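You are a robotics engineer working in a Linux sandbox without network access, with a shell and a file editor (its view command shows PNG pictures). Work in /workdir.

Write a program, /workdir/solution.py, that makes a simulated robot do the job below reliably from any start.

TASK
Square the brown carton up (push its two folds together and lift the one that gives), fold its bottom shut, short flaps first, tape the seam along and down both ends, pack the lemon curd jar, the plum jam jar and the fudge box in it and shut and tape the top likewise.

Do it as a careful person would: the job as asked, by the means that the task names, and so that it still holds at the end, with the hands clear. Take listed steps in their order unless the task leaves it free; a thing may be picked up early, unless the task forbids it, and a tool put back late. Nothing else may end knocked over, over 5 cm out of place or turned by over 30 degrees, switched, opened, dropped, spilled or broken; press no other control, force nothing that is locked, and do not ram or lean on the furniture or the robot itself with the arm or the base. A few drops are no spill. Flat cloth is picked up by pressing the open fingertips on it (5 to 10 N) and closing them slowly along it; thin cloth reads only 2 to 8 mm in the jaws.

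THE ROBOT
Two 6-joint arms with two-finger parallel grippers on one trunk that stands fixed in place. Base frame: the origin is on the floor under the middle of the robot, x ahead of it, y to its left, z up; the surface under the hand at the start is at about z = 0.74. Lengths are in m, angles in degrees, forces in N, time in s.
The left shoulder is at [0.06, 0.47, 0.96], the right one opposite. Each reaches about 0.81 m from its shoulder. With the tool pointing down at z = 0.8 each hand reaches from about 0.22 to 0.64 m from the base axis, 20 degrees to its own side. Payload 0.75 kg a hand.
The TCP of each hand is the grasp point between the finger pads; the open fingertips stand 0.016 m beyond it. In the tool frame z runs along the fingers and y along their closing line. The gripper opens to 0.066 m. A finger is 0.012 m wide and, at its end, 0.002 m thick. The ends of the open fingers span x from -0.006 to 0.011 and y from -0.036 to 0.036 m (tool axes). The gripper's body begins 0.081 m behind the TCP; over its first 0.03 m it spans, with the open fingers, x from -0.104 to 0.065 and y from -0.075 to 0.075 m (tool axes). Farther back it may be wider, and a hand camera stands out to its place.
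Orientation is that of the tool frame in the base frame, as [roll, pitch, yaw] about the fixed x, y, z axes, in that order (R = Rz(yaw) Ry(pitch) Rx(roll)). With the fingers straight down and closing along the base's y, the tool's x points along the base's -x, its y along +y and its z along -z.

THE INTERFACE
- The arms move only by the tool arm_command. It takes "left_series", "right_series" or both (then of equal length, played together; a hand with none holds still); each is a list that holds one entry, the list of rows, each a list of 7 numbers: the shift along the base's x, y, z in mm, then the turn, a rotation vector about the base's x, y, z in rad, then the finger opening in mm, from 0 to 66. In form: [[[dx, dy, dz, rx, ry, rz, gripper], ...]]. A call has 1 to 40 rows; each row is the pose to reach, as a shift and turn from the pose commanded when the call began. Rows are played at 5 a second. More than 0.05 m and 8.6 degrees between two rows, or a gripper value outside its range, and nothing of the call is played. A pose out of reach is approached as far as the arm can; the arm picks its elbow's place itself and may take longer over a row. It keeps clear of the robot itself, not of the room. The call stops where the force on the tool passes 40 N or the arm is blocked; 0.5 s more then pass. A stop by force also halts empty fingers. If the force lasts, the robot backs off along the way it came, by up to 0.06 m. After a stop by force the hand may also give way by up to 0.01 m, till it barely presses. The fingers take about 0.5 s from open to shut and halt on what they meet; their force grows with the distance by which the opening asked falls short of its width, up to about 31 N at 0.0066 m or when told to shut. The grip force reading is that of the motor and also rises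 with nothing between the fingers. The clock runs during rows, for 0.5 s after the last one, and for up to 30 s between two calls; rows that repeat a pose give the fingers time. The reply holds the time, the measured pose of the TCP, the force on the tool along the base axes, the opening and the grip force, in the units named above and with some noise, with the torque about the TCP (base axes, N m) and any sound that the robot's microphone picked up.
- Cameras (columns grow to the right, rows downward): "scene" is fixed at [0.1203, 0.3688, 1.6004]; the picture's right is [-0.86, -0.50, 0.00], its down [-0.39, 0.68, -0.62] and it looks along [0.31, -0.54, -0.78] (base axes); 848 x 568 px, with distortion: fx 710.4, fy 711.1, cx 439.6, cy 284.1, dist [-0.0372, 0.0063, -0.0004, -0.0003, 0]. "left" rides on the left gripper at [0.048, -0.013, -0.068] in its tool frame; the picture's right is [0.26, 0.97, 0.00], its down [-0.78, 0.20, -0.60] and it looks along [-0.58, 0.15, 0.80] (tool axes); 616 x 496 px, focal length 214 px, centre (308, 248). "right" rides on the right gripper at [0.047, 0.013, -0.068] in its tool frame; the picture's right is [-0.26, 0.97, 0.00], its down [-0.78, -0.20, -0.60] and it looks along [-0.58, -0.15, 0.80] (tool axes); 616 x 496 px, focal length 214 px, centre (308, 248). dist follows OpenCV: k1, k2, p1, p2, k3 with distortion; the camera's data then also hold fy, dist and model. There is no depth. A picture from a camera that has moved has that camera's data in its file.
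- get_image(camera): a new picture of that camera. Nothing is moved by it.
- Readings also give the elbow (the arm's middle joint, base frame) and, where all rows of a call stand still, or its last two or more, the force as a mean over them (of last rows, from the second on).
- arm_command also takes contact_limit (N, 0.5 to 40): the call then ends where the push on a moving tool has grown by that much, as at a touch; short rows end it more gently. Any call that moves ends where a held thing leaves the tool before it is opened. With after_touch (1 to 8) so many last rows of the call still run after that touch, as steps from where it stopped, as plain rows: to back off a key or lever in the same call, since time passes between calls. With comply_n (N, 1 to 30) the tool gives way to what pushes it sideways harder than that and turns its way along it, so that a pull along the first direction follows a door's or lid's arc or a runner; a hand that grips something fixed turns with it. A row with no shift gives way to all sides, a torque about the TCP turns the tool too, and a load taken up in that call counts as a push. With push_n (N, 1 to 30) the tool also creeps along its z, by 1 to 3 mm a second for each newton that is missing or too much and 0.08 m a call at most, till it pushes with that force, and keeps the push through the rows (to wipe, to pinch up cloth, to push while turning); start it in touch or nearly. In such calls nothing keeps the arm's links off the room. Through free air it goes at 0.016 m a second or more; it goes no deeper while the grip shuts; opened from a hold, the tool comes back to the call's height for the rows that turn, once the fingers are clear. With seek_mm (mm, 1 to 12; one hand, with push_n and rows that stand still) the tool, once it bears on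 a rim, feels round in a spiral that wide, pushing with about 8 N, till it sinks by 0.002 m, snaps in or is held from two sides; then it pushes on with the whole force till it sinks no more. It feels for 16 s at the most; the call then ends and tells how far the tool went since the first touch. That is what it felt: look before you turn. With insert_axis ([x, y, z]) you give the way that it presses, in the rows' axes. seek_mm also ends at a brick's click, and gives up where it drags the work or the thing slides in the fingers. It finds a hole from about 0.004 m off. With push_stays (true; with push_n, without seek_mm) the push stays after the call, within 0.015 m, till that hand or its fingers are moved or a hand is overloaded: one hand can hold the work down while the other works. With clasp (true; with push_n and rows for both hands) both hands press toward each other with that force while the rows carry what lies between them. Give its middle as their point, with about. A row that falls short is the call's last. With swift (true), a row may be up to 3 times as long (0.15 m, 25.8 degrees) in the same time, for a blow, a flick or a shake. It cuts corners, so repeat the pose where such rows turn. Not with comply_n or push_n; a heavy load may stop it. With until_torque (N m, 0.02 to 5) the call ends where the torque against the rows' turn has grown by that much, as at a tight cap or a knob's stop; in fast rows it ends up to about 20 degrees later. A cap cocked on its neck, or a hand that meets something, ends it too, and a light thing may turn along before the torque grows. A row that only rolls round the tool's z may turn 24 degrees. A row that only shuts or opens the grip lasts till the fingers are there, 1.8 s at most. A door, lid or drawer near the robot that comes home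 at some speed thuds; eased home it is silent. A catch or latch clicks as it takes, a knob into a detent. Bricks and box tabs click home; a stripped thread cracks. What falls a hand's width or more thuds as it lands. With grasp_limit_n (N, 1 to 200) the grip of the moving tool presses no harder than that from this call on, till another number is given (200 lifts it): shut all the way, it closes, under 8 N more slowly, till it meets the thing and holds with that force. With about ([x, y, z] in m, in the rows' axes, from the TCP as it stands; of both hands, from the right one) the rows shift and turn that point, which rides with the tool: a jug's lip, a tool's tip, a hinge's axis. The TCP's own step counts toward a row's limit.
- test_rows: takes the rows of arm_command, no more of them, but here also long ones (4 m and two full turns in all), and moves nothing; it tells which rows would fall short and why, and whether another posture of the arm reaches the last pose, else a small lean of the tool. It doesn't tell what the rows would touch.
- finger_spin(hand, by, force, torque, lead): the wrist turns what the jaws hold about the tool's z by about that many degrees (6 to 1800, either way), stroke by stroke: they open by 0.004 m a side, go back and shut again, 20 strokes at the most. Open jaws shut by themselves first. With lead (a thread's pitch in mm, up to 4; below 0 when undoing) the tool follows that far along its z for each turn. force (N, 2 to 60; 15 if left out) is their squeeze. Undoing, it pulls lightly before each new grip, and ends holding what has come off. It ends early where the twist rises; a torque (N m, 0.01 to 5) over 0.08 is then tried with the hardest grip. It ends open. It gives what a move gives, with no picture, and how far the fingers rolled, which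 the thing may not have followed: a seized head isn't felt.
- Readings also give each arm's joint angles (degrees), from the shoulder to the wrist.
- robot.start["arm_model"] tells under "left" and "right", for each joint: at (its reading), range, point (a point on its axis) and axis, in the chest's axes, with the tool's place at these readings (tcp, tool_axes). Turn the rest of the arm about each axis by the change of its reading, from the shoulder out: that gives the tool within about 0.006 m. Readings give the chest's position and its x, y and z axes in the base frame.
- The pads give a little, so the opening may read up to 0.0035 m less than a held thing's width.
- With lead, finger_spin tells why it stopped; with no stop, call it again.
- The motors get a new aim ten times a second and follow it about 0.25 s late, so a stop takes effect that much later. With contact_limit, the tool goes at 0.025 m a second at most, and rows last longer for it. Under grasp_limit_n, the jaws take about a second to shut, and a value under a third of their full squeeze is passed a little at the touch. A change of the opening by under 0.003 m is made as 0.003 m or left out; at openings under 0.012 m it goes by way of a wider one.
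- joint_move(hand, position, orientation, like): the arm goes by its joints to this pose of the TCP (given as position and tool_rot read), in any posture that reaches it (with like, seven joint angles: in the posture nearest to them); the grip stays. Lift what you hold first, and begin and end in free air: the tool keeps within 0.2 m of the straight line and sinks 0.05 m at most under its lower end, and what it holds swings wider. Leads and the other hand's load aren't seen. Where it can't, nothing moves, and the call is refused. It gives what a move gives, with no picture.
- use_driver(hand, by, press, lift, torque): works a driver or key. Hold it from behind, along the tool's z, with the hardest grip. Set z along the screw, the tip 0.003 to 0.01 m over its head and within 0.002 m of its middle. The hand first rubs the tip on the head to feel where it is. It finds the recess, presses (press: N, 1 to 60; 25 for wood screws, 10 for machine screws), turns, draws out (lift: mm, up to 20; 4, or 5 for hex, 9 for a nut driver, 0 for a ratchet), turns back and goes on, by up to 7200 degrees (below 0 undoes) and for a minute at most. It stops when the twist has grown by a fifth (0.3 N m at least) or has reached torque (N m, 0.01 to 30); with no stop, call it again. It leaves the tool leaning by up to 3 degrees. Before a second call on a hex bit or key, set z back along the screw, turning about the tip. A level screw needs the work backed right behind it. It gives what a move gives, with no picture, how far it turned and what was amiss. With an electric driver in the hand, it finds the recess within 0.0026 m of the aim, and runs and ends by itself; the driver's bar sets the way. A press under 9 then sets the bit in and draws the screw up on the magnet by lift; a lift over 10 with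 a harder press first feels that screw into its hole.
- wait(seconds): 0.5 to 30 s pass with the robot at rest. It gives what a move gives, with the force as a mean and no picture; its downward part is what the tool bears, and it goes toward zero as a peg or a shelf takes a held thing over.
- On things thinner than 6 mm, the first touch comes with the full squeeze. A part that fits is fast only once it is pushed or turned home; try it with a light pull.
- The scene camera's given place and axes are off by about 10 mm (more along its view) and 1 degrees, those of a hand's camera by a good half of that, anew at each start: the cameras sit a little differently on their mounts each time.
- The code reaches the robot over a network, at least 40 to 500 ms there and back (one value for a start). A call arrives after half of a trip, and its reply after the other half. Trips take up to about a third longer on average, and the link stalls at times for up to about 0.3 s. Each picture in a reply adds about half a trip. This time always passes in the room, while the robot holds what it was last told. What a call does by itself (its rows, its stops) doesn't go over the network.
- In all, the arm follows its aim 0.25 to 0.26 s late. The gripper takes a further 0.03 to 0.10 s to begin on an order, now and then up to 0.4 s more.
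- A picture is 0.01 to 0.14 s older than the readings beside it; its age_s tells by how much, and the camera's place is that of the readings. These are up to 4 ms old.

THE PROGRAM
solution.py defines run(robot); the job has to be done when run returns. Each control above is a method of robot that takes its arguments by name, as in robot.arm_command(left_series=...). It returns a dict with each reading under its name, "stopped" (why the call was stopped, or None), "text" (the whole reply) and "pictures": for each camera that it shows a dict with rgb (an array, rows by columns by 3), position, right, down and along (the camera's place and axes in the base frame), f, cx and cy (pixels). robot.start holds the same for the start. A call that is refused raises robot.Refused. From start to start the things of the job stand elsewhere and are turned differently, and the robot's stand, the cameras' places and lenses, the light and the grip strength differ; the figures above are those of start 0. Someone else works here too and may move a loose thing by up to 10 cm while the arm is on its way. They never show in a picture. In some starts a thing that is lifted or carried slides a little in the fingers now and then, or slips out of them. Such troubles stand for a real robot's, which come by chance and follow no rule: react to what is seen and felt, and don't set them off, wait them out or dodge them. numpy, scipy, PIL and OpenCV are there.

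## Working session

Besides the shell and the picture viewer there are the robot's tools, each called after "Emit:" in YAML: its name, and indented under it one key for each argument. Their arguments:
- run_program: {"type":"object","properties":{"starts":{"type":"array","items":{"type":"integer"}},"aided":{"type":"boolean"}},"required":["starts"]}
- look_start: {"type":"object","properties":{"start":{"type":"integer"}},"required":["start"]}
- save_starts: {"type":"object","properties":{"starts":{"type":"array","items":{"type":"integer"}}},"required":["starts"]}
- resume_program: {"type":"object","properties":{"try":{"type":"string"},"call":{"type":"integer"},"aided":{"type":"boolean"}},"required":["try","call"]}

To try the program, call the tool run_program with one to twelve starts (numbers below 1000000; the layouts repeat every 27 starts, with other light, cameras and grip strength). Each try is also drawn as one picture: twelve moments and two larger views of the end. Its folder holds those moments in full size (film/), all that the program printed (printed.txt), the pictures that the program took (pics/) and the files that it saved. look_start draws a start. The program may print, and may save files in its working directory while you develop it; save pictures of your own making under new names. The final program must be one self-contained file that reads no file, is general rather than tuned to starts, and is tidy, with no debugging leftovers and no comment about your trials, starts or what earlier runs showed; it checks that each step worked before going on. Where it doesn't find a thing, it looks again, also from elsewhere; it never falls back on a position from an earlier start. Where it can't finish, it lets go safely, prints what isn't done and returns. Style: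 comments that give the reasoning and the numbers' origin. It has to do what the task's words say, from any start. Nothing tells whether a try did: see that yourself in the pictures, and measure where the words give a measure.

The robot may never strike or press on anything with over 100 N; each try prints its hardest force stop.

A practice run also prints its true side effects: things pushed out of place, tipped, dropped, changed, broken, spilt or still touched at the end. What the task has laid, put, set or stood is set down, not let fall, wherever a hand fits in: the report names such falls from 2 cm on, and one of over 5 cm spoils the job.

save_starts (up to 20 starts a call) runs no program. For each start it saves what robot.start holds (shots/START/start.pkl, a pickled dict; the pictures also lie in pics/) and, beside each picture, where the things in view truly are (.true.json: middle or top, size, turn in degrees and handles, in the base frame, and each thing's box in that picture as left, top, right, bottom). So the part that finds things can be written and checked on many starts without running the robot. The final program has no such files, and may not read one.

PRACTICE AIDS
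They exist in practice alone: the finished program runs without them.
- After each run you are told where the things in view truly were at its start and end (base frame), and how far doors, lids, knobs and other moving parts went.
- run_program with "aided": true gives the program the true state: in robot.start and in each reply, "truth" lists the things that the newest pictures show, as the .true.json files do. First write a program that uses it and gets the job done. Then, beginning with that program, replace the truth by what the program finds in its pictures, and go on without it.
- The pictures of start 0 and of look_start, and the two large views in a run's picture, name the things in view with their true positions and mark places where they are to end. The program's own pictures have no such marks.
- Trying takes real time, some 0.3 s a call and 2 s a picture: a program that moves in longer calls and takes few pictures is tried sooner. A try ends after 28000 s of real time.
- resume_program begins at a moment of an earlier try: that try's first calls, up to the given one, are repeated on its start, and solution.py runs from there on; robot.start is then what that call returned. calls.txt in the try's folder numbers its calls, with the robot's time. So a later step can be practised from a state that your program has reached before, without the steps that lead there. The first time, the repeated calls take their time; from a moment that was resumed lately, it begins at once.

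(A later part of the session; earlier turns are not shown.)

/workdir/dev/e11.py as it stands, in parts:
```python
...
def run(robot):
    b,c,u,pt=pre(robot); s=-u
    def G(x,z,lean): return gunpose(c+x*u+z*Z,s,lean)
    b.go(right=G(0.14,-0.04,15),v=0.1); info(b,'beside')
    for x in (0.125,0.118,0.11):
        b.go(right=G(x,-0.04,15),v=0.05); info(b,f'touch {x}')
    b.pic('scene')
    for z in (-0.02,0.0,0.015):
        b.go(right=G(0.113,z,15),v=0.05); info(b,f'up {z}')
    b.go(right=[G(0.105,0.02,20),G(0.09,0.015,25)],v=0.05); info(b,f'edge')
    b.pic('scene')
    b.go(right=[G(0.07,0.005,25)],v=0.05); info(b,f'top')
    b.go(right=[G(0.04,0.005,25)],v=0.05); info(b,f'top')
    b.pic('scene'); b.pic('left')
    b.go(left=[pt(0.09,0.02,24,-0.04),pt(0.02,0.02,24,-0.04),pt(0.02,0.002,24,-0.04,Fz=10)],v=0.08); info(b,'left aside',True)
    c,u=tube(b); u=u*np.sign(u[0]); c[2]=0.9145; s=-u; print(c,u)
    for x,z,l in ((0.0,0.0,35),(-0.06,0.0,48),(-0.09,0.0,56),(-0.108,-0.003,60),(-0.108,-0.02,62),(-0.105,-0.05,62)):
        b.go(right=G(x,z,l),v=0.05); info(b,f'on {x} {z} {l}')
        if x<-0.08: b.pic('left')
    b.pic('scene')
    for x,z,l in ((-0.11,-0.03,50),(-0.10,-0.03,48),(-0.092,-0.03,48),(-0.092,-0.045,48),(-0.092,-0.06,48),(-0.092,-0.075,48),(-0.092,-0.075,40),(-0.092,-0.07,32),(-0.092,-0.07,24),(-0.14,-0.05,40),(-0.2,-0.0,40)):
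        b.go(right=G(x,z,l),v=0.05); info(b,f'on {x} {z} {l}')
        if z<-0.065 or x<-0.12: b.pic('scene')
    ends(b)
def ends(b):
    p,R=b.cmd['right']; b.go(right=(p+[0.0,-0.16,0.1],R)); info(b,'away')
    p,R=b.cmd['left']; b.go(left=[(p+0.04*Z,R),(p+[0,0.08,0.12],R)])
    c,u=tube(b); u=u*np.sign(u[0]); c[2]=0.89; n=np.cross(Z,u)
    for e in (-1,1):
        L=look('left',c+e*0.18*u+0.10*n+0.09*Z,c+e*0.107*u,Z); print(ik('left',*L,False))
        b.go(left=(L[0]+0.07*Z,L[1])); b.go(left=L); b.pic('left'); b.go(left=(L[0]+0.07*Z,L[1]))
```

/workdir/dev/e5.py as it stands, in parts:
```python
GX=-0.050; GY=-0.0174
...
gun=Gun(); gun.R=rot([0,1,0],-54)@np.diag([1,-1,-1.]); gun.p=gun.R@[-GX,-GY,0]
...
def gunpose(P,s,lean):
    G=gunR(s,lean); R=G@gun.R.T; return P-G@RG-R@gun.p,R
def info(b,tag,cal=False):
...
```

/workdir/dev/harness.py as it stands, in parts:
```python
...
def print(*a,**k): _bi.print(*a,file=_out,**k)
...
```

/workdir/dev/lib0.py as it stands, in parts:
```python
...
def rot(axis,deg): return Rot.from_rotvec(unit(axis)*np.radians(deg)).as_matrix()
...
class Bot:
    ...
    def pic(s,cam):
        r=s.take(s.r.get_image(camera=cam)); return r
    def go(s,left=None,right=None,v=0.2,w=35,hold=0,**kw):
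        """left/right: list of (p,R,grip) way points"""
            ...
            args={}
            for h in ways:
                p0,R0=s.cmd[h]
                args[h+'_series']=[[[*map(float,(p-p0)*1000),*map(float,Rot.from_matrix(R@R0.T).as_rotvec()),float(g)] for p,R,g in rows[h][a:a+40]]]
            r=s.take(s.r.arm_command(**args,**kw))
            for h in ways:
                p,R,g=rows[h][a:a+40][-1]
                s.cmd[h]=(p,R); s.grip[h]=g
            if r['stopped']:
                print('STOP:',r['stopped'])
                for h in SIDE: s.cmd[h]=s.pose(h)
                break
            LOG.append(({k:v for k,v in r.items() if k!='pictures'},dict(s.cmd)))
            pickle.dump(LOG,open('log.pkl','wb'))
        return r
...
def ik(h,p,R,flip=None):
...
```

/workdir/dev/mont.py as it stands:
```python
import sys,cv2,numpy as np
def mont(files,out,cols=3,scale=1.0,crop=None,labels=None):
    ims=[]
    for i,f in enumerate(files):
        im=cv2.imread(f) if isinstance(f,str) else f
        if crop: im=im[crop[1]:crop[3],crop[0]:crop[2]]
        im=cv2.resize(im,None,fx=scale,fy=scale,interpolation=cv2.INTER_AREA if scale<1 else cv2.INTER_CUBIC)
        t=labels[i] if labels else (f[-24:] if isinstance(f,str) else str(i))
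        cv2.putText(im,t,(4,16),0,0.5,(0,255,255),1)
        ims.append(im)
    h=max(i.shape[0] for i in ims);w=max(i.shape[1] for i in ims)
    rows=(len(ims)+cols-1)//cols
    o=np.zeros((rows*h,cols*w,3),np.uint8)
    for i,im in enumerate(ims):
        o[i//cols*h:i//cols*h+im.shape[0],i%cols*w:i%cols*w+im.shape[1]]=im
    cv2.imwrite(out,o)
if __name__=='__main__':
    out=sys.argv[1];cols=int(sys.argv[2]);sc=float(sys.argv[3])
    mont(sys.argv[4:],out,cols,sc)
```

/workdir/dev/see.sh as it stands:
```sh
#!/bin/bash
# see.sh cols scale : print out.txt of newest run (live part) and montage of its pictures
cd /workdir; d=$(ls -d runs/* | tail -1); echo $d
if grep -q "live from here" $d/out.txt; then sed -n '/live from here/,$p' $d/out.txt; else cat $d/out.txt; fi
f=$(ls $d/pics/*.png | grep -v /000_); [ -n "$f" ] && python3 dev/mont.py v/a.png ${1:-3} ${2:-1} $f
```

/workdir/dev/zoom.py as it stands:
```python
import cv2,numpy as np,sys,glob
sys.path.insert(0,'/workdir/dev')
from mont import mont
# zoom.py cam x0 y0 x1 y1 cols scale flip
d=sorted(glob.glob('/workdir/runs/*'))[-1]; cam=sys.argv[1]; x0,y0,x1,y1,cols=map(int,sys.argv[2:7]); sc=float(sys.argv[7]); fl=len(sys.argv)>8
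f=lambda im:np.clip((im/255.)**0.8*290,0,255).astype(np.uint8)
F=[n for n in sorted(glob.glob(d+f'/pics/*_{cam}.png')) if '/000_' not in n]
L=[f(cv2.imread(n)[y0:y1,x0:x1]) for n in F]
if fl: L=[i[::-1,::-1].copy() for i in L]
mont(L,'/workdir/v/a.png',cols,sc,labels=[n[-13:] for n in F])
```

Emit:
resume_program:
  try: "044_start11"
  call: 138
  aided: true

```text
start 11: the program ran to its end; ended at 215 s after 10 calls; force stops 0; side effects: gift gun is still touched; picture: runs/045_start11/film.png
truly, at the start (base frame, m): brown carton middle [0.494, -0.057, 0.742], turned -88.0 degrees; lemon curd jar middle [0.336, 0.157, 0.772], turned 67.0 degrees; brown carton inside top [0.452, -0.058, 0.818], turned -88.0 degrees; plum jam jar middle [0.69, 0.217, 0.772], turned 40.0 degrees; fudge box middle [0.558, 0.223, 0.757], turned 90.0 degrees; brown carton left bottom flap middle [0.411, -0.029, 0.748], turned to 0.0 degrees (shut 90.0, open 0.0); brown carton front bottom flap middle [0.408, -0.06, 0.742], turned to 0.0 degrees (shut 90.0, open 0.0); brown carton back bottom flap middle [0.413, -0.209, 0.751], turned to 0.0 degrees (shut 90.0, open 0.0); brown carton left wall middle [0.493, -0.027, 0.748], turned to 2.0 degrees (shut 90.0, open 0.0); brown carton right bottom flap middle [0.418, -0.239, 0.744], turned to -0.0 degrees (shut 90.0, open 0.0); brown carton back wall middle [0.499, -0.207, 0.751], turned to 178.0 degrees (shut 90.0, open 0.0); brown carton left top flap middle [0.576, -0.024, 0.748], turned to 0.0 degrees (shut 90.0, open 0.0); brown carton right wall middle [0.5, -0.237, 0.744], turned to 2.0 degrees (shut 90.0, open 0.0); brown carton front top flap middle [0.581, -0.054, 0.742], turned to 0.0 degrees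 (shut 90.0, open 0.0); brown carton back top flap middle [0.586, -0.204, 0.751], turned to 0.0 degrees (shut 90.0, open 0.0)
truly, at the end (base frame, m): brown carton middle [0.411, -0.188, 0.864], turned 8.0 degrees; lemon curd jar middle [0.336, 0.157, 0.772], turned 67.0 degrees; brown carton inside top [0.401, -0.111, 0.906], turned 8.0 degrees; plum jam jar middle [0.69, 0.217, 0.772], turned 40.0 degrees; fudge box middle [0.558, 0.223, 0.757], turned 90.0 degrees; red tape gun middle [0.179, -0.297, 1.126], turned -4.0 degrees; brown carton right bottom flap middle [0.469, -0.102, 0.905], turned to 95.6 degrees (shut 90.0, open 0.0); brown carton back bottom flap middle [0.397, -0.073, 0.912], turned to 90.6 degrees (shut 90.0, open 0.0); brown carton right wall middle [0.507, -0.097, 0.864], turned to 89.4 degrees (shut 90.0, open 0.0); brown carton back wall middle [0.391, -0.035, 0.864], turned to 90.6 degrees (shut 90.0, open 0.0); brown carton front bottom flap middle [0.406, -0.15, 0.912], turned to 90.5 degrees (shut 90.0, open 0.0); brown carton left bottom flap middle [0.333, -0.121, 0.905], turned to 95.1 degrees (shut 90.0, open 0.0); brown carton right top flap middle [0.507, -0.097, 0.782], turned to -0.0 degrees (shut 90.0, open 0.0); brown carton back top flap middle [0.391, -0.036, 0.778], turned to 0.8 degrees (shut 90.0, open 0.0); brown carton left wall middle [0.295, -0.126, 0.864], turned to 89.4 degrees (shut 90.0, open 0.0); brown carton front top flap middle [0.411, -0.187, 0.778], turned to 0.4 degrees (shut 90.0, open 0.0)
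truly, parts that move: brown carton left bottom flap turns from 90 (shut) to 0 (open) degrees: 0 at the start, 0 to 96.9 on the way, 95.1 at the end; brown carton front bottom flap turns from 90 (shut) to 0 (open) degrees: 0 at the start, 0 to 90.7 on the way, 90.5 at the end; brown carton back bottom flap turns from 90 (shut) to 0 (open) degrees: 0 at the start, 0 to 90.6 on the way, 90.6 at the end; brown carton left wall turns from 90 (shut) to 0 (open) degrees: 2 at the start, 2 to 89.4 on the way, 89.4 at the end; brown carton right bottom flap turns from 90 (shut) to 0 (open) degrees: -0 at the start, -0 to 95.7 on the way, 95.6 at the end; brown carton back wall turns from 90 (shut) to 0 (open) degrees: 178 at the start, 90.6 to 178 on the way, 90.6 at the end; brown carton left top flap turns from 90 (shut) to 0 (open) degrees: 0 at the start, 0 to 0 on the way, -0 at the end; brown carton right wall turns from 90 (shut) to 0 (open) degrees: 2 at the start, 2 to 89.4 on the way, 89.4 at the end
```

```bash
cd /workdir; bash dev/see.sh 2 1 | cut -c1-330
```

```text
runs/045_start11
======== live from here
[139] away t=204.6 e=[ 44.   7. -32.] er=[-0. -0.  0.] F=[-1.  1. -9.] M=[0.16, 0.17, 0.02] w=22.0 Lz=0.9193 LF=[-0.  1. 13.] roller est [ 227. -285.  983.] true [ 215. -305.  979.] slip [ 3. -6. -7.] C[0.411, -0.187, 0.864] yaw8.0 tilt90 
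[  82.1489   37.1889    0.      103.8271 -136.9833   60.2107  -40.132 ]
None
```

View /workdir/v/a.png

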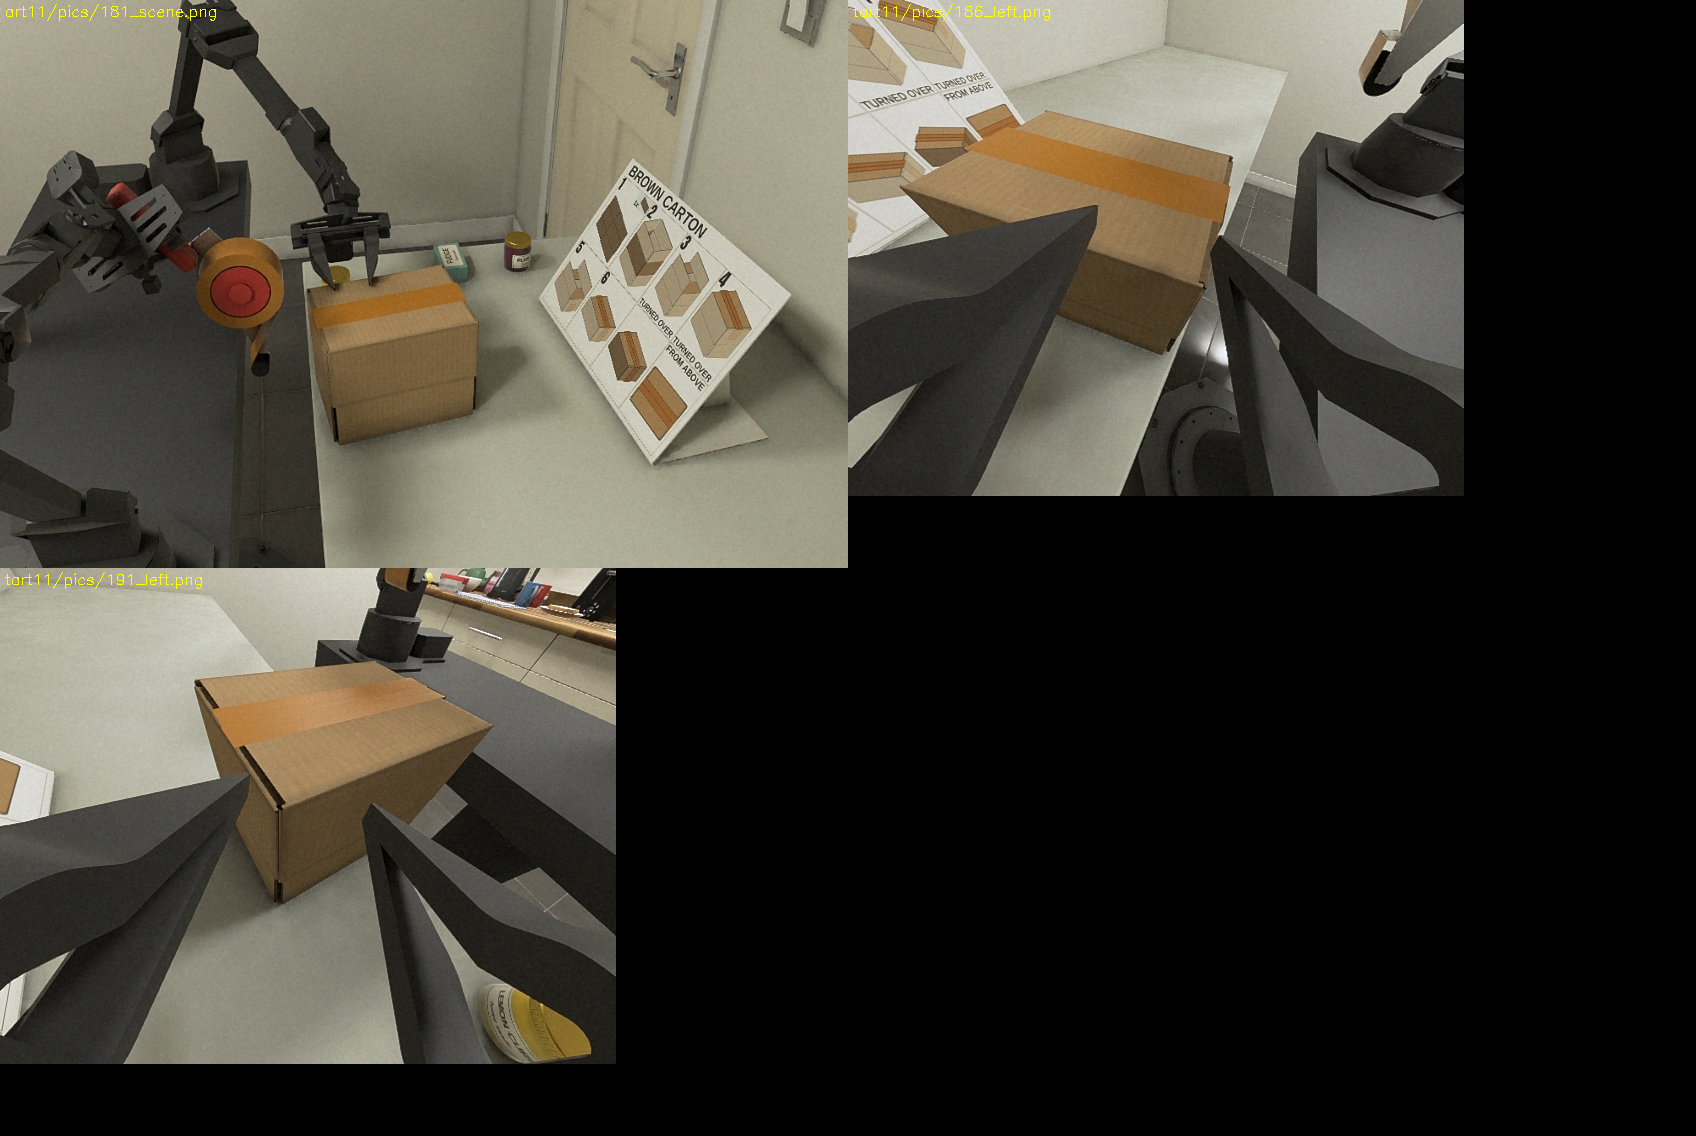

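```bash
cd /workdir; python3 - <<'E'
import cv2,sys,glob,numpy as np
sys.path.insert(0,'dev')
from mont import mont
d='runs/045_start11/pics/'
f=lambda im:np.clip((im/255.)**0.7*290,0,255).astype(np.uint8)
mont([f(cv2.imread(d+'186_left.png')[140:290,300:420]),f(cv2.imread(d+'191_left.png')[100:250,180:300]),f(cv2.imread(d+'181_scene.png')[270:420,280:400])],'v/a.png',3,4)
E
```

```text
(no output)
```

View /workdir/v/a.png

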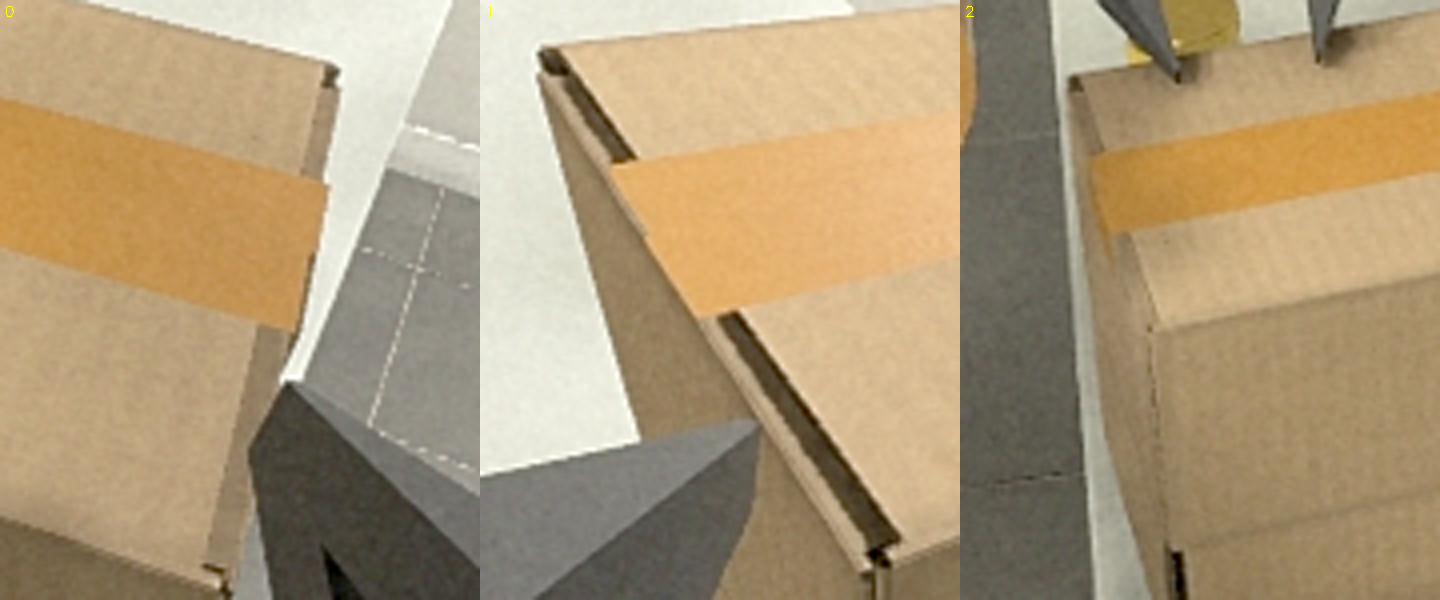

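```bash
cd /workdir; sed -n '/^\[9[0-9]\]/,$p' runs/040*/out.txt | cut -c1-290; python3 - <<'E'
import cv2,sys,glob,numpy as np
sys.path.insert(0,'dev')
from mont import mont
F=sorted(glob.glob('runs/040*/pics/*_scene.png'))
print(F)
mont([np.clip((cv2.imread(f)[120:400,330:560]/255.)**0.7*290,0,255).astype(np.uint8) for f in F],'v/a.png',4,1.8)
E
```

```text
[90] lift t=151.7 e=[ 3.  1. -4.] er=[-0.  3.  0.] F=[-15.   1. -10.] M=[-0.04, 0.16, -0.02] w=21.8 Lz=0.9189 LF=[ 0.  1. 11.] roller est [ 671. -567.  882.] true [ 710. -582.  911.] slip [  3. -13.  -2.] C[0.395, -0.191, 0.864] yaw3.0 tilt90 lbf=96 fbf=90 bbf=88 lw=88 rbf=93 rw=88 ftf=1 
======== live from here
[91] lift t=153.2 e=[ 4.  1. -4.] er=[-0.  3.  0.] F=[-15.   1. -10.] M=[-0.03, 0.12, -0.02] w=21.8 Lz=0.9189 LF=[-0.  1. 12.] roller est [ 672. -567.  883.] true [ 712. -582.  913.] slip [ -1. -13.  -3.] C[0.395, -0.191, 0.864] yaw3.0 tilt90 lbf=96 fbf=90 bbf=88 lw=88 rbf=93 rw=88 ftf=1 
[91] cal t=153.2 e=[ 4.  1. -4.] er=[-0.  3.  0.] F=[-15.   1. -10.] M=[-0.03, 0.12, -0.02] w=21.8 Lz=0.9189 LF=[-0.  1. 12.] roller est [ 672. -567.  883.] true [ 712. -582.  913.] slip [ -1. -13.  -3.] CAL [ 0.0483 -0.0167  0.0313] [ -1.793  -41.0207   2.0406] C[0.395, -0.191, 0.864] yaw
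[ 13.1991  13.8155   0.      79.9342  49.6467  67.7055 -98.9318] [  -4.2   42.7    0.    27.6   -0.5  112.7 -171.5]
[95] upright t=159.6 e=[  7.  -0. -18.] er=[-0.  4.  1.] F=[ 9.  1. -4.] M=[-0.05, 0.26, 0.15] w=21.8 Lz=0.9188 LF=[-2.  2. 19.] roller est [ 528. -228.  876.] true [ 532. -234.  868.] slip [-1. -3.  2.] CAL [ 0.0521 -0.0135  0.0363] [ -1.7816 -38.3811  -0.0935] C[0.395, -0.191, 0.864] yaw
[96] beside t=161.4 e=[  0.  -0. -10.] er=[-0.  2.  1.] F=[-10.  -5.  -6.] M=[0.07, 0.31, 0.16] w=21.8 Lz=0.9187 LF=[-3.  2. 19.] roller est [ 525. -109.  864.] true [ 525. -108.  864.] slip [ 1.  0. -0.] C[0.395, -0.191, 0.864] yaw3.0 tilt90 lbf=96 fbf=90 bbf=88 lw=88 rbf=93 rw=88 ftf=1 
[97] touch 0.125 t=162.4 e=[  7.   0. -23.] er=[-1.  3.  0.] F=[13.  6. -3.] M=[-0.12, 0.22, 0.13] w=21.6 Lz=0.9187 LF=[-2.  3. 19.] roller est [ 514. -111.  851.] true [ 514. -112.  850.] slip [-1.  0.  0.] C[0.395, -0.191, 0.864] yaw3.0 tilt90 lbf=96 fbf=90 bbf=88 lw=88 rbf=93 rw=88 ftf=
[98] touch 0.118 t=163.2 e=[ 11.  -2. -22.] er=[-1.  2.  1.] F=[15.  6. -3.] M=[0.0, -0.08, 0.06] w=21.8 Lz=0.9187 LF=[-2.  3. 19.] roller est [ 514. -114.  852.] true [ 514. -114.  851.] slip [ 2. -0. -0.] C[0.395, -0.191, 0.864] yaw3.0 tilt90 lbf=96 fbf=90 bbf=88 lw=88 rbf=93 rw=88 ftf=1
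[99] touch 0.11 t=164.0 e=[ 15.  -5. -21.] er=[-1.  1.  1.] F=[17.  6. -2.] M=[0.09, -0.37, 0.07] w=21.8 Lz=0.9188 LF=[-2.  3. 19.] roller est [ 514. -119.  854.] true [ 516. -115.  853.] slip [1. 1. 1.] C[0.395, -0.191, 0.864] yaw3.0 tilt90 lbf=96 fbf=90 bbf=88 lw=88 rbf=93 rw=88 ftf=1 
[101] up -0.02 t=165.3 e=[ 11.  -5. -23.] er=[-1.  2.  1.] F=[ 0.  1. -7.] M=[0.21, -0.36, -0.15] w=21.8 Lz=0.9188 LF=[-2.  2. 19.] roller est [ 512. -118.  871.] true [ 513. -115.  870.] slip [-1.  1.  0.] C[0.395, -0.191, 0.864] yaw3.0 tilt90 lbf=96 fbf=90 bbf=88 lw=88 rbf=93 rw=88 ftf=1
[102] up 0.0 t=166.3 e=[ 11.  -4. -21.] er=[-1.  2.  0.] F=[-1. -1. -8.] M=[0.18, -0.22, -0.16] w=21.8 Lz=0.9187 LF=[-2.  3. 19.] roller est [ 511. -117.  894.] true [ 514. -114.  892.] slip [1. 1. 0.] C[0.395, -0.191, 0.864] yaw3.0 tilt90 lbf=96 fbf=90 bbf=88 lw=88 rbf=93 rw=88 ftf=1 
[103] up 0.015 t=167.3 e=[ 10.  -3. -16.] er=[-1.  2.  0.] F=[-4. -4. -9.] M=[0.19, -0.16, -0.11] w=21.8 Lz=0.9187 LF=[-3.  2. 19.] roller est [ 510. -115.  913.] true [ 513. -112.  912.] slip [1. 1. 1.] C[0.395, -0.191, 0.864] yaw3.0 tilt90 lbf=96 fbf=90 bbf=88 lw=88 rbf=93 rw=88 ftf=1 
[104] edge t=169.3 e=[ 19.  -7. -13.] er=[-2. -0.  1.] F=[14.  5. -0.] M=[0.01, -0.64, 0.1] w=21.8 Lz=0.9187 LF=[-2.  3. 19.] roller est [ 504. -123.  917.] true [ 509. -115.  919.] slip [-0.  2.  2.] C[0.395, -0.191, 0.864] yaw3.0 tilt90 lbf=96 fbf=90 bbf=88 lw=88 rbf=93 rw=88 ftf=1  hear
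[106] top t=170.6 e=[ 22. -10.  -9.] er=[-2. -2.  1.] F=[15.  6.  2.] M=[-0.11, -0.87, 0.1] w=22.9 Lz=0.9187 LF=[-3.  3. 19.] roller est [ 492. -127.  913.] true [ 508. -115.  918.] slip [0. 3. 6.] C[0.395, -0.191, 0.864] yaw3.0 tilt90 lbf=96 fbf=91 bbf=88 lw=88 rbf=93 rw=88 ftf=1 
[107] top t=171.8 e=[ 6.  2. -0.] er=[-1. -0.  2.] F=[7. 5. 5.] M=[-0.05, -0.27, 0.15] w=22.7 Lz=0.9186 LF=[-3.  4. 19.] roller est [ 441. -109.  920.] true [ 460. -106.  926.] slip [0. 1. 6.] C[0.387, -0.191, 0.864] yaw5.0 tilt90 fbf=91 lbf=98 bbf=91 lw=89 rbf=96 rw=89 ftf=2  heard: rip
['runs/040_start11/pics/128_scene.png', 'runs/040_start11/pics/134_scene.png', 'runs/040_start11/pics/139_scene.png', 'runs/040_start11/pics/142_scene.png']
```

View /workdir/v/a.png

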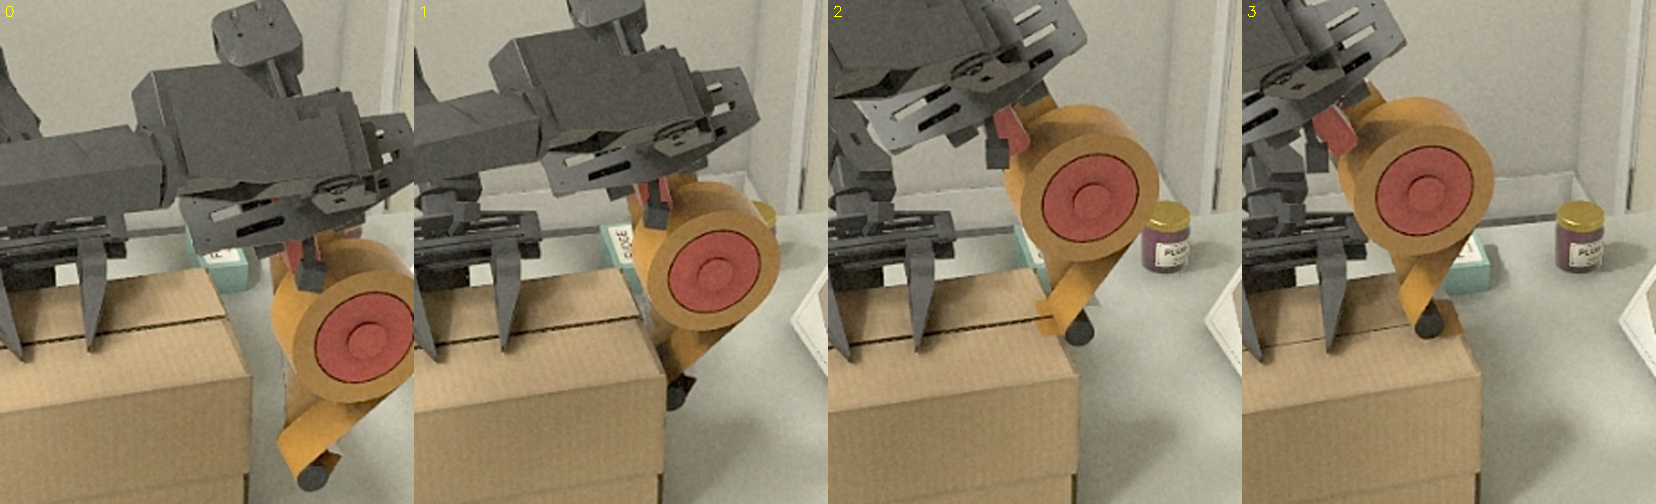

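```bash
cd /workdir; python3 - <<'E'
s=open('dev/e11.py').read()
i=s.index("    for z in (-0.02,0.0,0.015):"); j=s.index("def ends")
s=s[:i]+'''    for x,z in ((0.10,-0.04),(0.09,-0.04),(0.09,-0.02),(0.08,-0.02),(0.08,0.0)):
        b.go(right=G(x,z,15),v=0.05); info(b,f'up {x} {z}')
    b.go(right=G(0.15,0.0,15),v=0.05); info(b,f'off'); b.pic('scene')
    b.go(right=G(0.14,-0.03,5),v=0.05); info(b,f'off')
    for x,z in ((0.11,-0.03),(0.09,-0.03),(0.09,-0.01),(0.09,0.01)):
        b.go(right=G(x,z,5),v=0.05); info(b,f'up {x} {z}')
    b.go(right=G(0.15,0.0,15),v=0.05); info(b,f'off'); b.pic('scene')
'''+s[j:]
open('dev/e12.py','w').write(s)
s=open('dev/lib0.py').read()
s=s.replace("""            if r['stopped']:""","""            if 'out of reach' in r['text']:
                print('SHORT:',[l for l in r['text'].split('\\n') if 'out of reach' in l])
            if r['stopped']:""")
open('dev/lib0.py','w').write(s)
E
bash dev/mk.sh "dev/lib0.py dev/e3.py dev/e6.py dev/e7.py dev/e8.py dev/e5.py dev/e12.py" 040_start11 100
```

```text
(no output)
```

Emit:
resume_program:
  try: "040_start11"
  call: 100
  aided: true

```text
start 11: the program ran to its end; ended at 179 s after 14 calls; force stops 1, the hardest at 40 N; side effects: gift carton front bottom is still touched; gift gun is still touched; gift carton back bottom is still touched; picture: runs/046_start11/film.png
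truly, at the start (base frame, m): brown carton middle [0.494, -0.057, 0.742], turned -88.0 degrees; lemon curd jar middle [0.336, 0.157, 0.772], turned 67.0 degrees; brown carton inside top [0.452, -0.058, 0.818], turned -88.0 degrees; plum jam jar middle [0.69, 0.217, 0.772], turned 40.0 degrees; fudge box middle [0.558, 0.223, 0.757], turned 90.0 degrees; brown carton left bottom flap middle [0.411, -0.029, 0.748], turned to 0.0 degrees (shut 90.0, open 0.0); brown carton front bottom flap middle [0.408, -0.06, 0.742], turned to 0.0 degrees (shut 90.0, open 0.0); brown carton back bottom flap middle [0.413, -0.209, 0.751], turned to 0.0 degrees (shut 90.0, open 0.0); brown carton left wall middle [0.493, -0.027, 0.748], turned to 2.0 degrees (shut 90.0, open 0.0); brown carton right bottom flap middle [0.418, -0.239, 0.744], turned to -0.0 degrees (shut 90.0, open 0.0); brown carton back wall middle [0.499, -0.207, 0.751], turned to 178.0 degrees (shut 90.0, open 0.0); brown carton left top flap middle [0.576, -0.024, 0.748], turned to 0.0 degrees (shut 90.0, open 0.0); brown carton right wall middle [0.5, -0.237, 0.744], turned to 2.0 degrees (shut 90.0, open 0.0); brown carton front top flap middle [0.581, -0.054, 0.742], turned to 0.0 degrees (shut 90.0, open 0.0); brown carton back top flap middle [0.586, -0.204, 0.751], turned to 0.0 degrees (shut 90.0, open 0.0)
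truly, at the end (base frame, m): brown carton middle [0.388, -0.19, 0.864], turned 5.0 degrees; lemon curd jar middle [0.336, 0.157, 0.772], turned 67.0 degrees; brown carton inside top [0.382, -0.114, 0.906], turned 5.0 degrees; plum jam jar middle [0.69, 0.217, 0.772], turned 40.0 degrees; fudge box middle [0.558, 0.223, 0.757], turned 90.0 degrees; brown carton left bottom flap middle [0.317, -0.12, 0.905], turned to 95.1 degrees (shut 90.0, open 0.0); brown carton front bottom flap middle [0.385, -0.152, 0.914], turned to 87.7 degrees (shut 90.0, open 0.0); brown carton back bottom flap middle [0.385, -0.075, 0.915], turned to 85.9 degrees (shut 90.0, open 0.0); red tape gun middle [0.558, -0.099, 1.063], turned 20.0 degrees; brown carton left wall middle [0.279, -0.122, 0.864], turned to 87.4 degrees (shut 90.0, open 0.0); brown carton right bottom flap middle [0.453, -0.106, 0.906], turned to 93.4 degrees (shut 90.0, open 0.0); brown carton back wall middle [0.382, -0.037, 0.864], turned to 92.6 degrees (shut 90.0, open 0.0); brown carton right wall middle [0.492, -0.105, 0.864], turned to 87.4 degrees (shut 90.0, open 0.0); brown carton left top flap middle [0.279, -0.122, 0.782], turned to -0.0 degrees (shut 90.0, open 0.0); brown carton front top flap middle [0.388, -0.19, 0.778], turned to 1.0 degrees (shut 90.0, open 0.0); brown carton right top flap middle [0.491, -0.105, 0.782], turned to 1.5 degrees (shut 90.0, open 0.0)
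truly, parts that move: brown carton left bottom flap turns from 90 (shut) to 0 (open) degrees: 0 at the start, 0 to 97.3 on the way, 95.1 at the end; brown carton front bottom flap turns from 90 (shut) to 0 (open) degrees: 0 at the start, 0 to 90.6 on the way, 87.7 at the end; brown carton back bottom flap turns from 90 (shut) to 0 (open) degrees: 0 at the start, 0 to 88.3 on the way, 85.9 at the end; brown carton left wall turns from 90 (shut) to 0 (open) degrees: 2 at the start, 2 to 88.5 on the way, 87.4 at the end; brown carton right bottom flap turns from 90 (shut) to 0 (open) degrees: -0 at the start, -0 to 93.4 on the way, 93.4 at the end; brown carton back wall turns from 90 (shut) to 0 (open) degrees: 178 at the start, 91.5 to 178 on the way, 92.6 at the end; brown carton left top flap turns from 90 (shut) to 0 (open) degrees: 0 at the start, 0 to 0 on the way, -0 at the end; brown carton right wall turns from 90 (shut) to 0 (open) degrees: 2 at the start, 2 to 88.5 on the way, 87.4 at the end
```

```bash
cd /workdir; bash dev/see.sh 2 1 | cut -c1-330;  python3 dev/zoom.py scene 330 150 600 400 3 1.8
```

```text
runs/046_start11
======== live from here
[101] up 0.1 -0.04 t=165.4 e=[ 19.  -9. -21.] er=[-2.  0.  0.] F=[18.  7. -4.] M=[0.0, -0.59, -0.02] w=22.0 Lz=0.9188 LF=[-2.  2. 19.] roller est [ 511. -124.  853.] true [ 516. -113.  853.] slip [1. 3. 2.] C[0.395, -0.191, 0.864] yaw3.0 tilt90 
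[102] up 0.09 -0.04 t=166.2 e=[ 23. -13. -18.] er=[-2. -0. -0.] F=[18.  6. -2.] M=[-0.08, -0.67, -0.02] w=22.2 Lz=0.9188 LF=[-2.  3. 19.] roller est [ 507. -129.  856.] true [ 518. -113.  857.] slip [2. 4. 4.] C[0.395, -0.191, 0.864] yaw3.0 tilt90 
[103] up 0.09 -0.02 t=167.2 e=[ 21. -13. -25.] er=[-2.  1.  0.] F=[ 8.  0. -9.] M=[0.1, -0.73, -0.27] w=22.2 Lz=0.9188 LF=[-2.  2. 20.] roller est [ 502. -129.  869.] true [ 515. -113.  869.] slip [2. 4. 4.] C[0.395, -0.191, 0.864] yaw3.0 tilt90 
[104] up 0.08 -0.02 t=168.0 e=[ 24. -13. -17.] er=[-2. -0. -0.] F=[18.  5. -2.] M=[0.03, -0.64, -0.06] w=22.7 Lz=0.9188 LF=[-2.  3. 19.] roller est [ 498. -129.  878.] true [ 515. -112.  878.] slip [4. 5. 5.] C[0.395, -0.191, 0.864] yaw3.0 tilt90 
[105] up 0.08 0.0 t=169.0 e=[ 21. -11. -24.] er=[-2. -1.  1.] F=[ 7.  1. -9.] M=[0.15, -0.86, -0.18] w=22.7 Lz=0.9188 LF=[-2.  3. 20.] roller est [ 497. -128.  891.] true [ 514. -111.  892.] slip [2. 5. 5.] C[0.395, -0.191, 0.864] yaw3.0 tilt90  heard: rip
[106] off t=171.1 e=[  3.   0. -11.] er=[-0.  2.  0.] F=[-11.  -6.  -9.] M=[0.15, 0.08, -0.11] w=21.8 Lz=0.9188 LF=[-2.  2. 19.] roller est [ 538. -107.  903.] true [543. -89. 901.] slip [3. 5. 1.] C[0.395, -0.191, 0.864] yaw3.0 tilt90 
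[108] off t=172.6 e=[  4.   0. -12.] er=[-1.  2.  0.] F=[-14.  -7.  -9.] M=[-0.05, -0.07, -0.1] w=21.8 Lz=0.9187 LF=[-1.  2. 19.] roller est [ 531. -110.  873.] true [536. -94. 869.] slip [0. 5. 1.] C[0.395, -0.191, 0.864] yaw3.0 tilt90  heard: snap
STOP: stopped in row 3 (right hand): the force on the tool passed its limit at 40 N (the readings are from after the stop); the commanded pose is now the measured one
[109] up 0.11 -0.03 t=173.9 e=[0. 0. 0.] er=[0. 0. 0.] F=[-12.  -5.  -7.] M=[0.08, -0.05, -0.14] w=21.8 Lz=0.9194 LF=[-2.  2.  2.] roller est [ 508. -120.  825.] true [ 514. -103.  820.] slip [2. 5. 2.] C[0.395, -0.191, 0.864] yaw3.0 tilt90  stopped in row 3 (right hand): the force on the tool passed its limit at 40 N (the readi
[110] up 0.09 -0.03 t=176.1 e=[ 13.  -5. -12.] er=[-1. -1.  0.] F=[17.  6. -1.] M=[-0.1, -0.41, 0.11] w=21.8 Lz=0.9205 LF=[-1. -0.  2.] roller est [ 501. -119.  873.] true [ 506. -102.  868.] slip [3. 5. 1.] C[0.389, -0.19, 0.864] yaw4.0 tilt90 
[111] up 0.09 -0.01 t=177.1 e=[ 11.  -5. -11.] er=[-1. -1.  0.] F=[ 0. -2. -8.] M=[0.22, -0.54, -0.09] w=21.8 Lz=0.9209 LF=[-1. -0.  3.] roller est [ 499. -117.  893.] true [ 507. -100.  889.] slip [3. 5. 2.] C[0.388, -0.19, 0.864] yaw5.0 tilt90 
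[112] up 0.09 0.01 t=178.1 e=[ 7. -2. -1.] er=[-0. -1.  0.] F=[-8. -5. -9.] M=[0.27, -0.31, -0.13] w=21.8 Lz=0.9214 LF=[-0.  0.  2.] roller est [ 494. -112.  923.] true [501. -95. 920.] slip [3. 5. 1.] C[0.388, -0.19, 0.864] yaw5.0 tilt90 
[113] off t=179.3 e=[0. 3. 3.] er=[-0.  0.  0.] F=[ 5.  2. -0.] M=[-0.08, 0.25, 0.12] w=21.8 Lz=0.9217 LF=[-0. -1.  1.] roller est [ 543. -103.  917.] true [548. -86. 914.] slip [2. 5. 1.] C[0.388, -0.19, 0.864] yaw5.0 tilt90 
```

View /workdir/v/a.png

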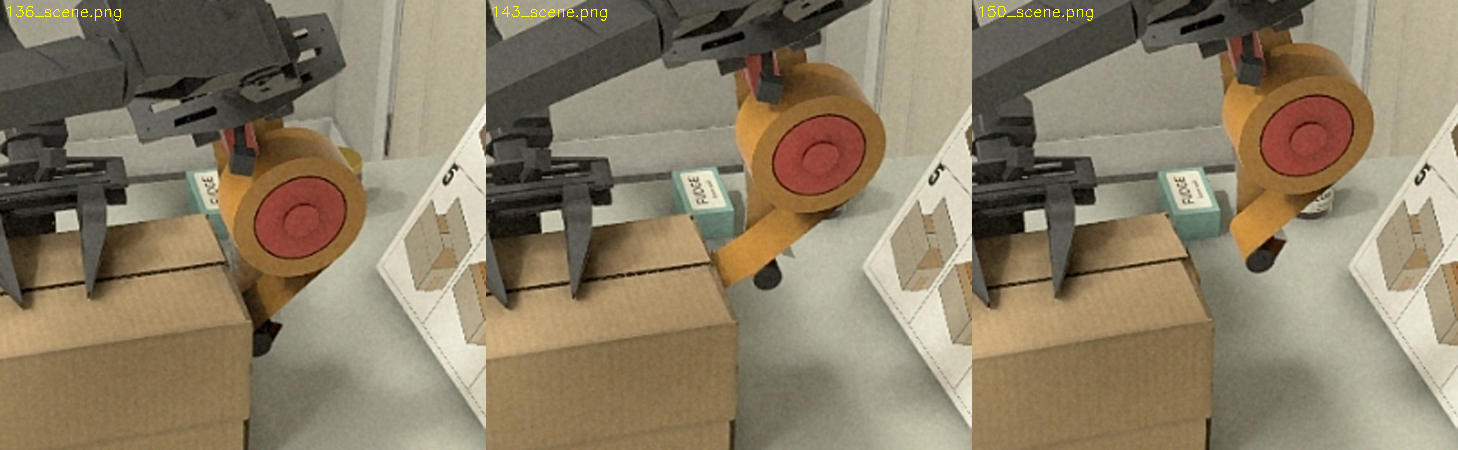

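```bash
cd /workdir; cat > /tmp/s1.py <<'E'
exec(open('/workdir/dev/lib0.py').read()); exec(open('/workdir/dev/e5.py').read())
def ev(xc,yc,psi,top,dr,l0=3):
    gun.R=rot([0,1,0],-dr)@np.diag([1,-1,-1.]); gun.p=gun.R@[-GX,-GY,0]
    u=rot(Z,psi)@[1.,0,0]; c=np.array([xc,yc,top]); out=[]
    K=np.array([(0.15,-0.04,l0),(0.12,-0.05,l0),(0.11,0.02,l0+3),(0.05,0.012,20),(0,0.012,35),(-0.11,0.012,58),(-0.12,-0.05,58),(-0.12,-0.05,42)])
    P=[K[i]+(K[i+1]-K[i])*f for i in range(len(K)-1) for f in (0,.25,.5,.75)]+[K[-1]]
    D=[];Q=[];W=[]
    for x,z,l in P:
        p,R=gunpose(c+x*u+z*Z,-u,l); w=p-R[:,2]*0.1997; D.append(np.linalg.norm(w-[0.06,-0.47,0.96])); q=ik('right',p,R,False); Q.append(q if q is not None else np.zeros(7)); W.append(w)
    Q=np.array(Q); W=np.array(W)
    return max(D),min(D),Q[:-4,5].min(),Q[-5:,5].min(),Q[:,0].max(),Q[:,3].max(),Q[:,4].min(),Q[:,4].max(),W[-5]
for top in (0.9145,0.84):
  for xc,yc,psi in ((0.39,-0.11,0),(0.39,-0.11,-15),(0.39,-0.11,-25),(0.39,-0.06,-25),(0.39,-0.06,-35),(0.39,-0.06,-45),(0.39,-0.16,0),(0.39,-0.16,-10),(0.37,-0.08,-20)):
    for dr in (38,48):
        r=ev(xc,yc,psi,top,dr); print(top,xc,yc,psi,dr,'dmax %.3f dmin %.3f q6min %.0f cut %.0f q1max %.0f q4max %.0f q5 %.0f %.0f'%r[:8],r[8])
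E
python3 /tmp/s1.py
```

```text
0.9145 0.39 -0.11 0 38 dmax 0.583 dmin 0.229 q6min 12 cut 18 q1max 101 q4max 147 q5 -109 49 [ 0.021  -0.2674  1.0585]
0.9145 0.39 -0.11 0 48 dmax 0.601 dmin 0.260 q6min 25 cut 32 q1max 105 q4max 141 q5 -91 37 [-0.0006 -0.2436  1.072 ]
0.9145 0.39 -0.11 -15 38 dmax 0.531 dmin 0.326 q6min 20 cut 38 q1max 102 q4max 126 q5 -94 48 [-0.0071 -0.1665  1.0585]
0.9145 0.39 -0.11 -15 48 dmax 0.554 dmin 0.359 q6min 35 cut 48 q1max 104 q4max 119 q5 -80 34 [-0.0218 -0.138   1.072 ]
0.9145 0.39 -0.11 -25 38 dmax 0.496 dmin 0.382 q6min 26 cut 48 q1max 101 q4max 113 q5 -86 47 [-0.0109 -0.0967  1.0585]
0.9145 0.39 -0.11 -25 48 dmax 0.524 dmin 0.416 q6min 41 cut 57 q1max 101 q4max 105 q5 -74 31 [-0.0204 -0.066   1.072 ]
0.9145 0.39 -0.06 -25 38 dmax 0.514 dmin 0.427 q6min 29 cut 49 q1max 100 q4max 102 q5 -84 42 [-0.0109 -0.0467  1.0585]
0.9145 0.39 -0.06 -25 48 dmax 0.544 dmin 0.461 q6min 44 cut 59 q1max 100 q4max 92 q5 -73 27 [-0.0204 -0.016   1.072 ]
0.9145 0.39 -0.06 -35 38 dmax 0.516 dmin 0.454 q6min 33 cut 59 q1max 97 q4max 94 q5 -77 36 [-0.0025  0.0227  1.0585]
0.9145 0.39 -0.06 -35 48 dmax 0.550 dmin 0.488 q6min 45 cut 70 q1max 97 q4max 84 q5 -68 21 [-0.0066  0.0546  1.072 ]
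0.9145 0.39 -0.06 -45 38 dmax 0.576 dmin 0.434 q6min 25 cut 70 q1max 94 q4max 100 q5 -72 24 [0.0178 0.0896 1.0585]
0.9145 0.39 -0.06 -45 48 dmax 0.611 dmin 0.467 q6min 0 cut 82 q1max 94 q4max 90 q5 -67 12 [0.0193 0.1217 1.072 ]
0.9145 0.39 -0.16 0 38 dmax 0.568 dmin 0.186 q6min 12 cut 17 q1max 104 q4max 156 q5 -104 51 [ 0.021  -0.3174  1.0585]
0.9145 0.39 -0.16 0 48 dmax 0.584 dmin 0.218 q6min 26 cut 33 q1max 109 q4max 149 q5 -88 39 [-0.0006 -0.2936  1.072 ]
0.9145 0.39 -0.16 -10 38 dmax 0.535 dmin 0.248 q6min 17 cut 33 q1max 105 q4max 143 q5 -97 51 [-0.0007 -0.2509  1.0585]
0.9145 0.39 -0.16 -10 48 dmax 0.555 dmin 0.281 q6min 31 cut 44 q1max 108 q4max 136 q5 -83 38 [-0.0178 -0.2238  1.072 ]
0.9145 0.37 -0.08 -20 38 dmax 0.507 dmin 0.383 q6min 26 cut 47 q1max 104 q4max 113 q5 -87 46 [-0.0305 -0.1017  1.0585]
0.9145 0.37 -0.08 -20 48 dmax 0.533 dmin 0.417 q6min 41 cut 56 q1max 104 q4max 104 q5 -75 30 [-0.0427 -0.072   1.072 ]
0.84 0.39 -0.11 0 38 dmax 0.558 dmin 0.208 q6min 5 cut 26 q1max 101 q4max 151 q5 -135 130 [ 0.021  -0.2674  0.984 ]
0.84 0.39 -0.11 0 48 dmax 0.573 dmin 0.237 q6min 12 cut 29 q1max 105 q4max 145 q5 -105 40 [-0.0006 -0.2436  0.9975]
0.84 0.39 -0.11 -15 38 dmax 0.504 dmin 0.300 q6min 7 cut 39 q1max 102 q4max 132 q5 -103 57 [-0.0071 -0.1665  0.984 ]
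0.84 0.39 -0.11 -15 48 dmax 0.524 dmin 0.332 q6min 22 cut 44 q1max 104 q4max 125 q5 -88 39 [-0.0218 -0.138   0.9975]
0.84 0.39 -0.11 -25 38 dmax 0.466 dmin 0.349 q6min 13 cut 47 q1max 101 q4max 121 q5 -92 59 [-0.0109 -0.0967  0.984 ]
0.84 0.39 -0.11 -25 48 dmax 0.490 dmin 0.381 q6min 28 cut 52 q1max 101 q4max 113 q5 -79 37 [-0.0204 -0.066   0.9975]
0.84 0.39 -0.06 -25 38 dmax 0.484 dmin 0.392 q6min 15 cut 47 q1max 100 q4max 111 q5 -90 54 [-0.0109 -0.0467  0.984 ]
0.84 0.39 -0.06 -25 48 dmax 0.509 dmin 0.424 q6min 31 cut 54 q1max 100 q4max 102 q5 -77 32 [-0.0204 -0.016   0.9975]
0.84 0.39 -0.06 -35 38 dmax 0.497 dmin 0.416 q6min 19 cut 55 q1max 97 q4max 105 q5 -81 52 [-0.0025  0.0227  0.984 ]
0.84 0.39 -0.06 -35 48 dmax 0.531 dmin 0.448 q6min 33 cut 64 q1max 97 q4max 96 q5 -70 27 [-0.0066  0.0546  0.9975]
0.84 0.39 -0.06 -45 38 dmax 0.562 dmin 0.402 q6min 13 cut 65 q1max 94 q4max 108 q5 -74 41 [0.0178 0.0896 0.984 ]
0.84 0.39 -0.06 -45 48 dmax 0.594 dmin 0.432 q6min 27 cut 75 q1max 94 q4max 100 q5 -67 16 [0.0193 0.1217 0.9975]
0.84 0.39 -0.16 0 38 dmax 0.542 dmin 0.159 q6min 9 cut 24 q1max 104 q4max 161 q5 -149 97 [ 0.021  -0.3174  0.984 ]
0.84 0.39 -0.16 0 48 dmax 0.555 dmin 0.190 q6min 10 cut 28 q1max 109 q4max 155 q5 -103 42 [-0.0006 -0.2936  0.9975]
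0.84 0.39 -0.16 -10 38 dmax 0.507 dmin 0.223 q6min 6 cut 35 q1max 105 q4max 148 q5 -111 59 [-0.0007 -0.2509  0.984 ]
0.84 0.39 -0.16 -10 48 dmax 0.525 dmin 0.256 q6min 16 cut 39 q1max 108 q4max 141 q5 -93 42 [-0.0178 -0.2238  0.9975]
0.84 0.37 -0.08 -20 38 dmax 0.478 dmin 0.353 q6min 12 cut 45 q1max 104 q4max 120 q5 -94 57 [-0.0305 -0.1017  0.984 ]
0.84 0.37 -0.08 -20 48 dmax 0.502 dmin 0.385 q6min 28 cut 51 q1max 104 q4max 112 q5 -80 37 [-0.0427 -0.072   0.9975]
```

```bash
cd /workdir; python3 - <<'E'
s=open('dev/e12.py').read()
i=s.index("    b.go(right=G(0.14,-0.03,5)"); j=s.index("def ends")
s=s[:i]+'''    for x,z,l in ((0.13,0.045,20),(0.075,0.045,25),(0.075,0.01,25),(0.075,-0.005,25),(0.04,-0.005,25)):
        b.go(right=G(x,z,l),v=0.05); info(b,f'on {x} {z}'); b.pic('scene')
'''+s[j:]
open('dev/e12.py','w').write(s)
E
bash dev/mk.sh "dev/lib0.py dev/e3.py dev/e6.py dev/e7.py dev/e8.py dev/e5.py dev/e12.py" 046_start11 107
```

```text
(no output)
```

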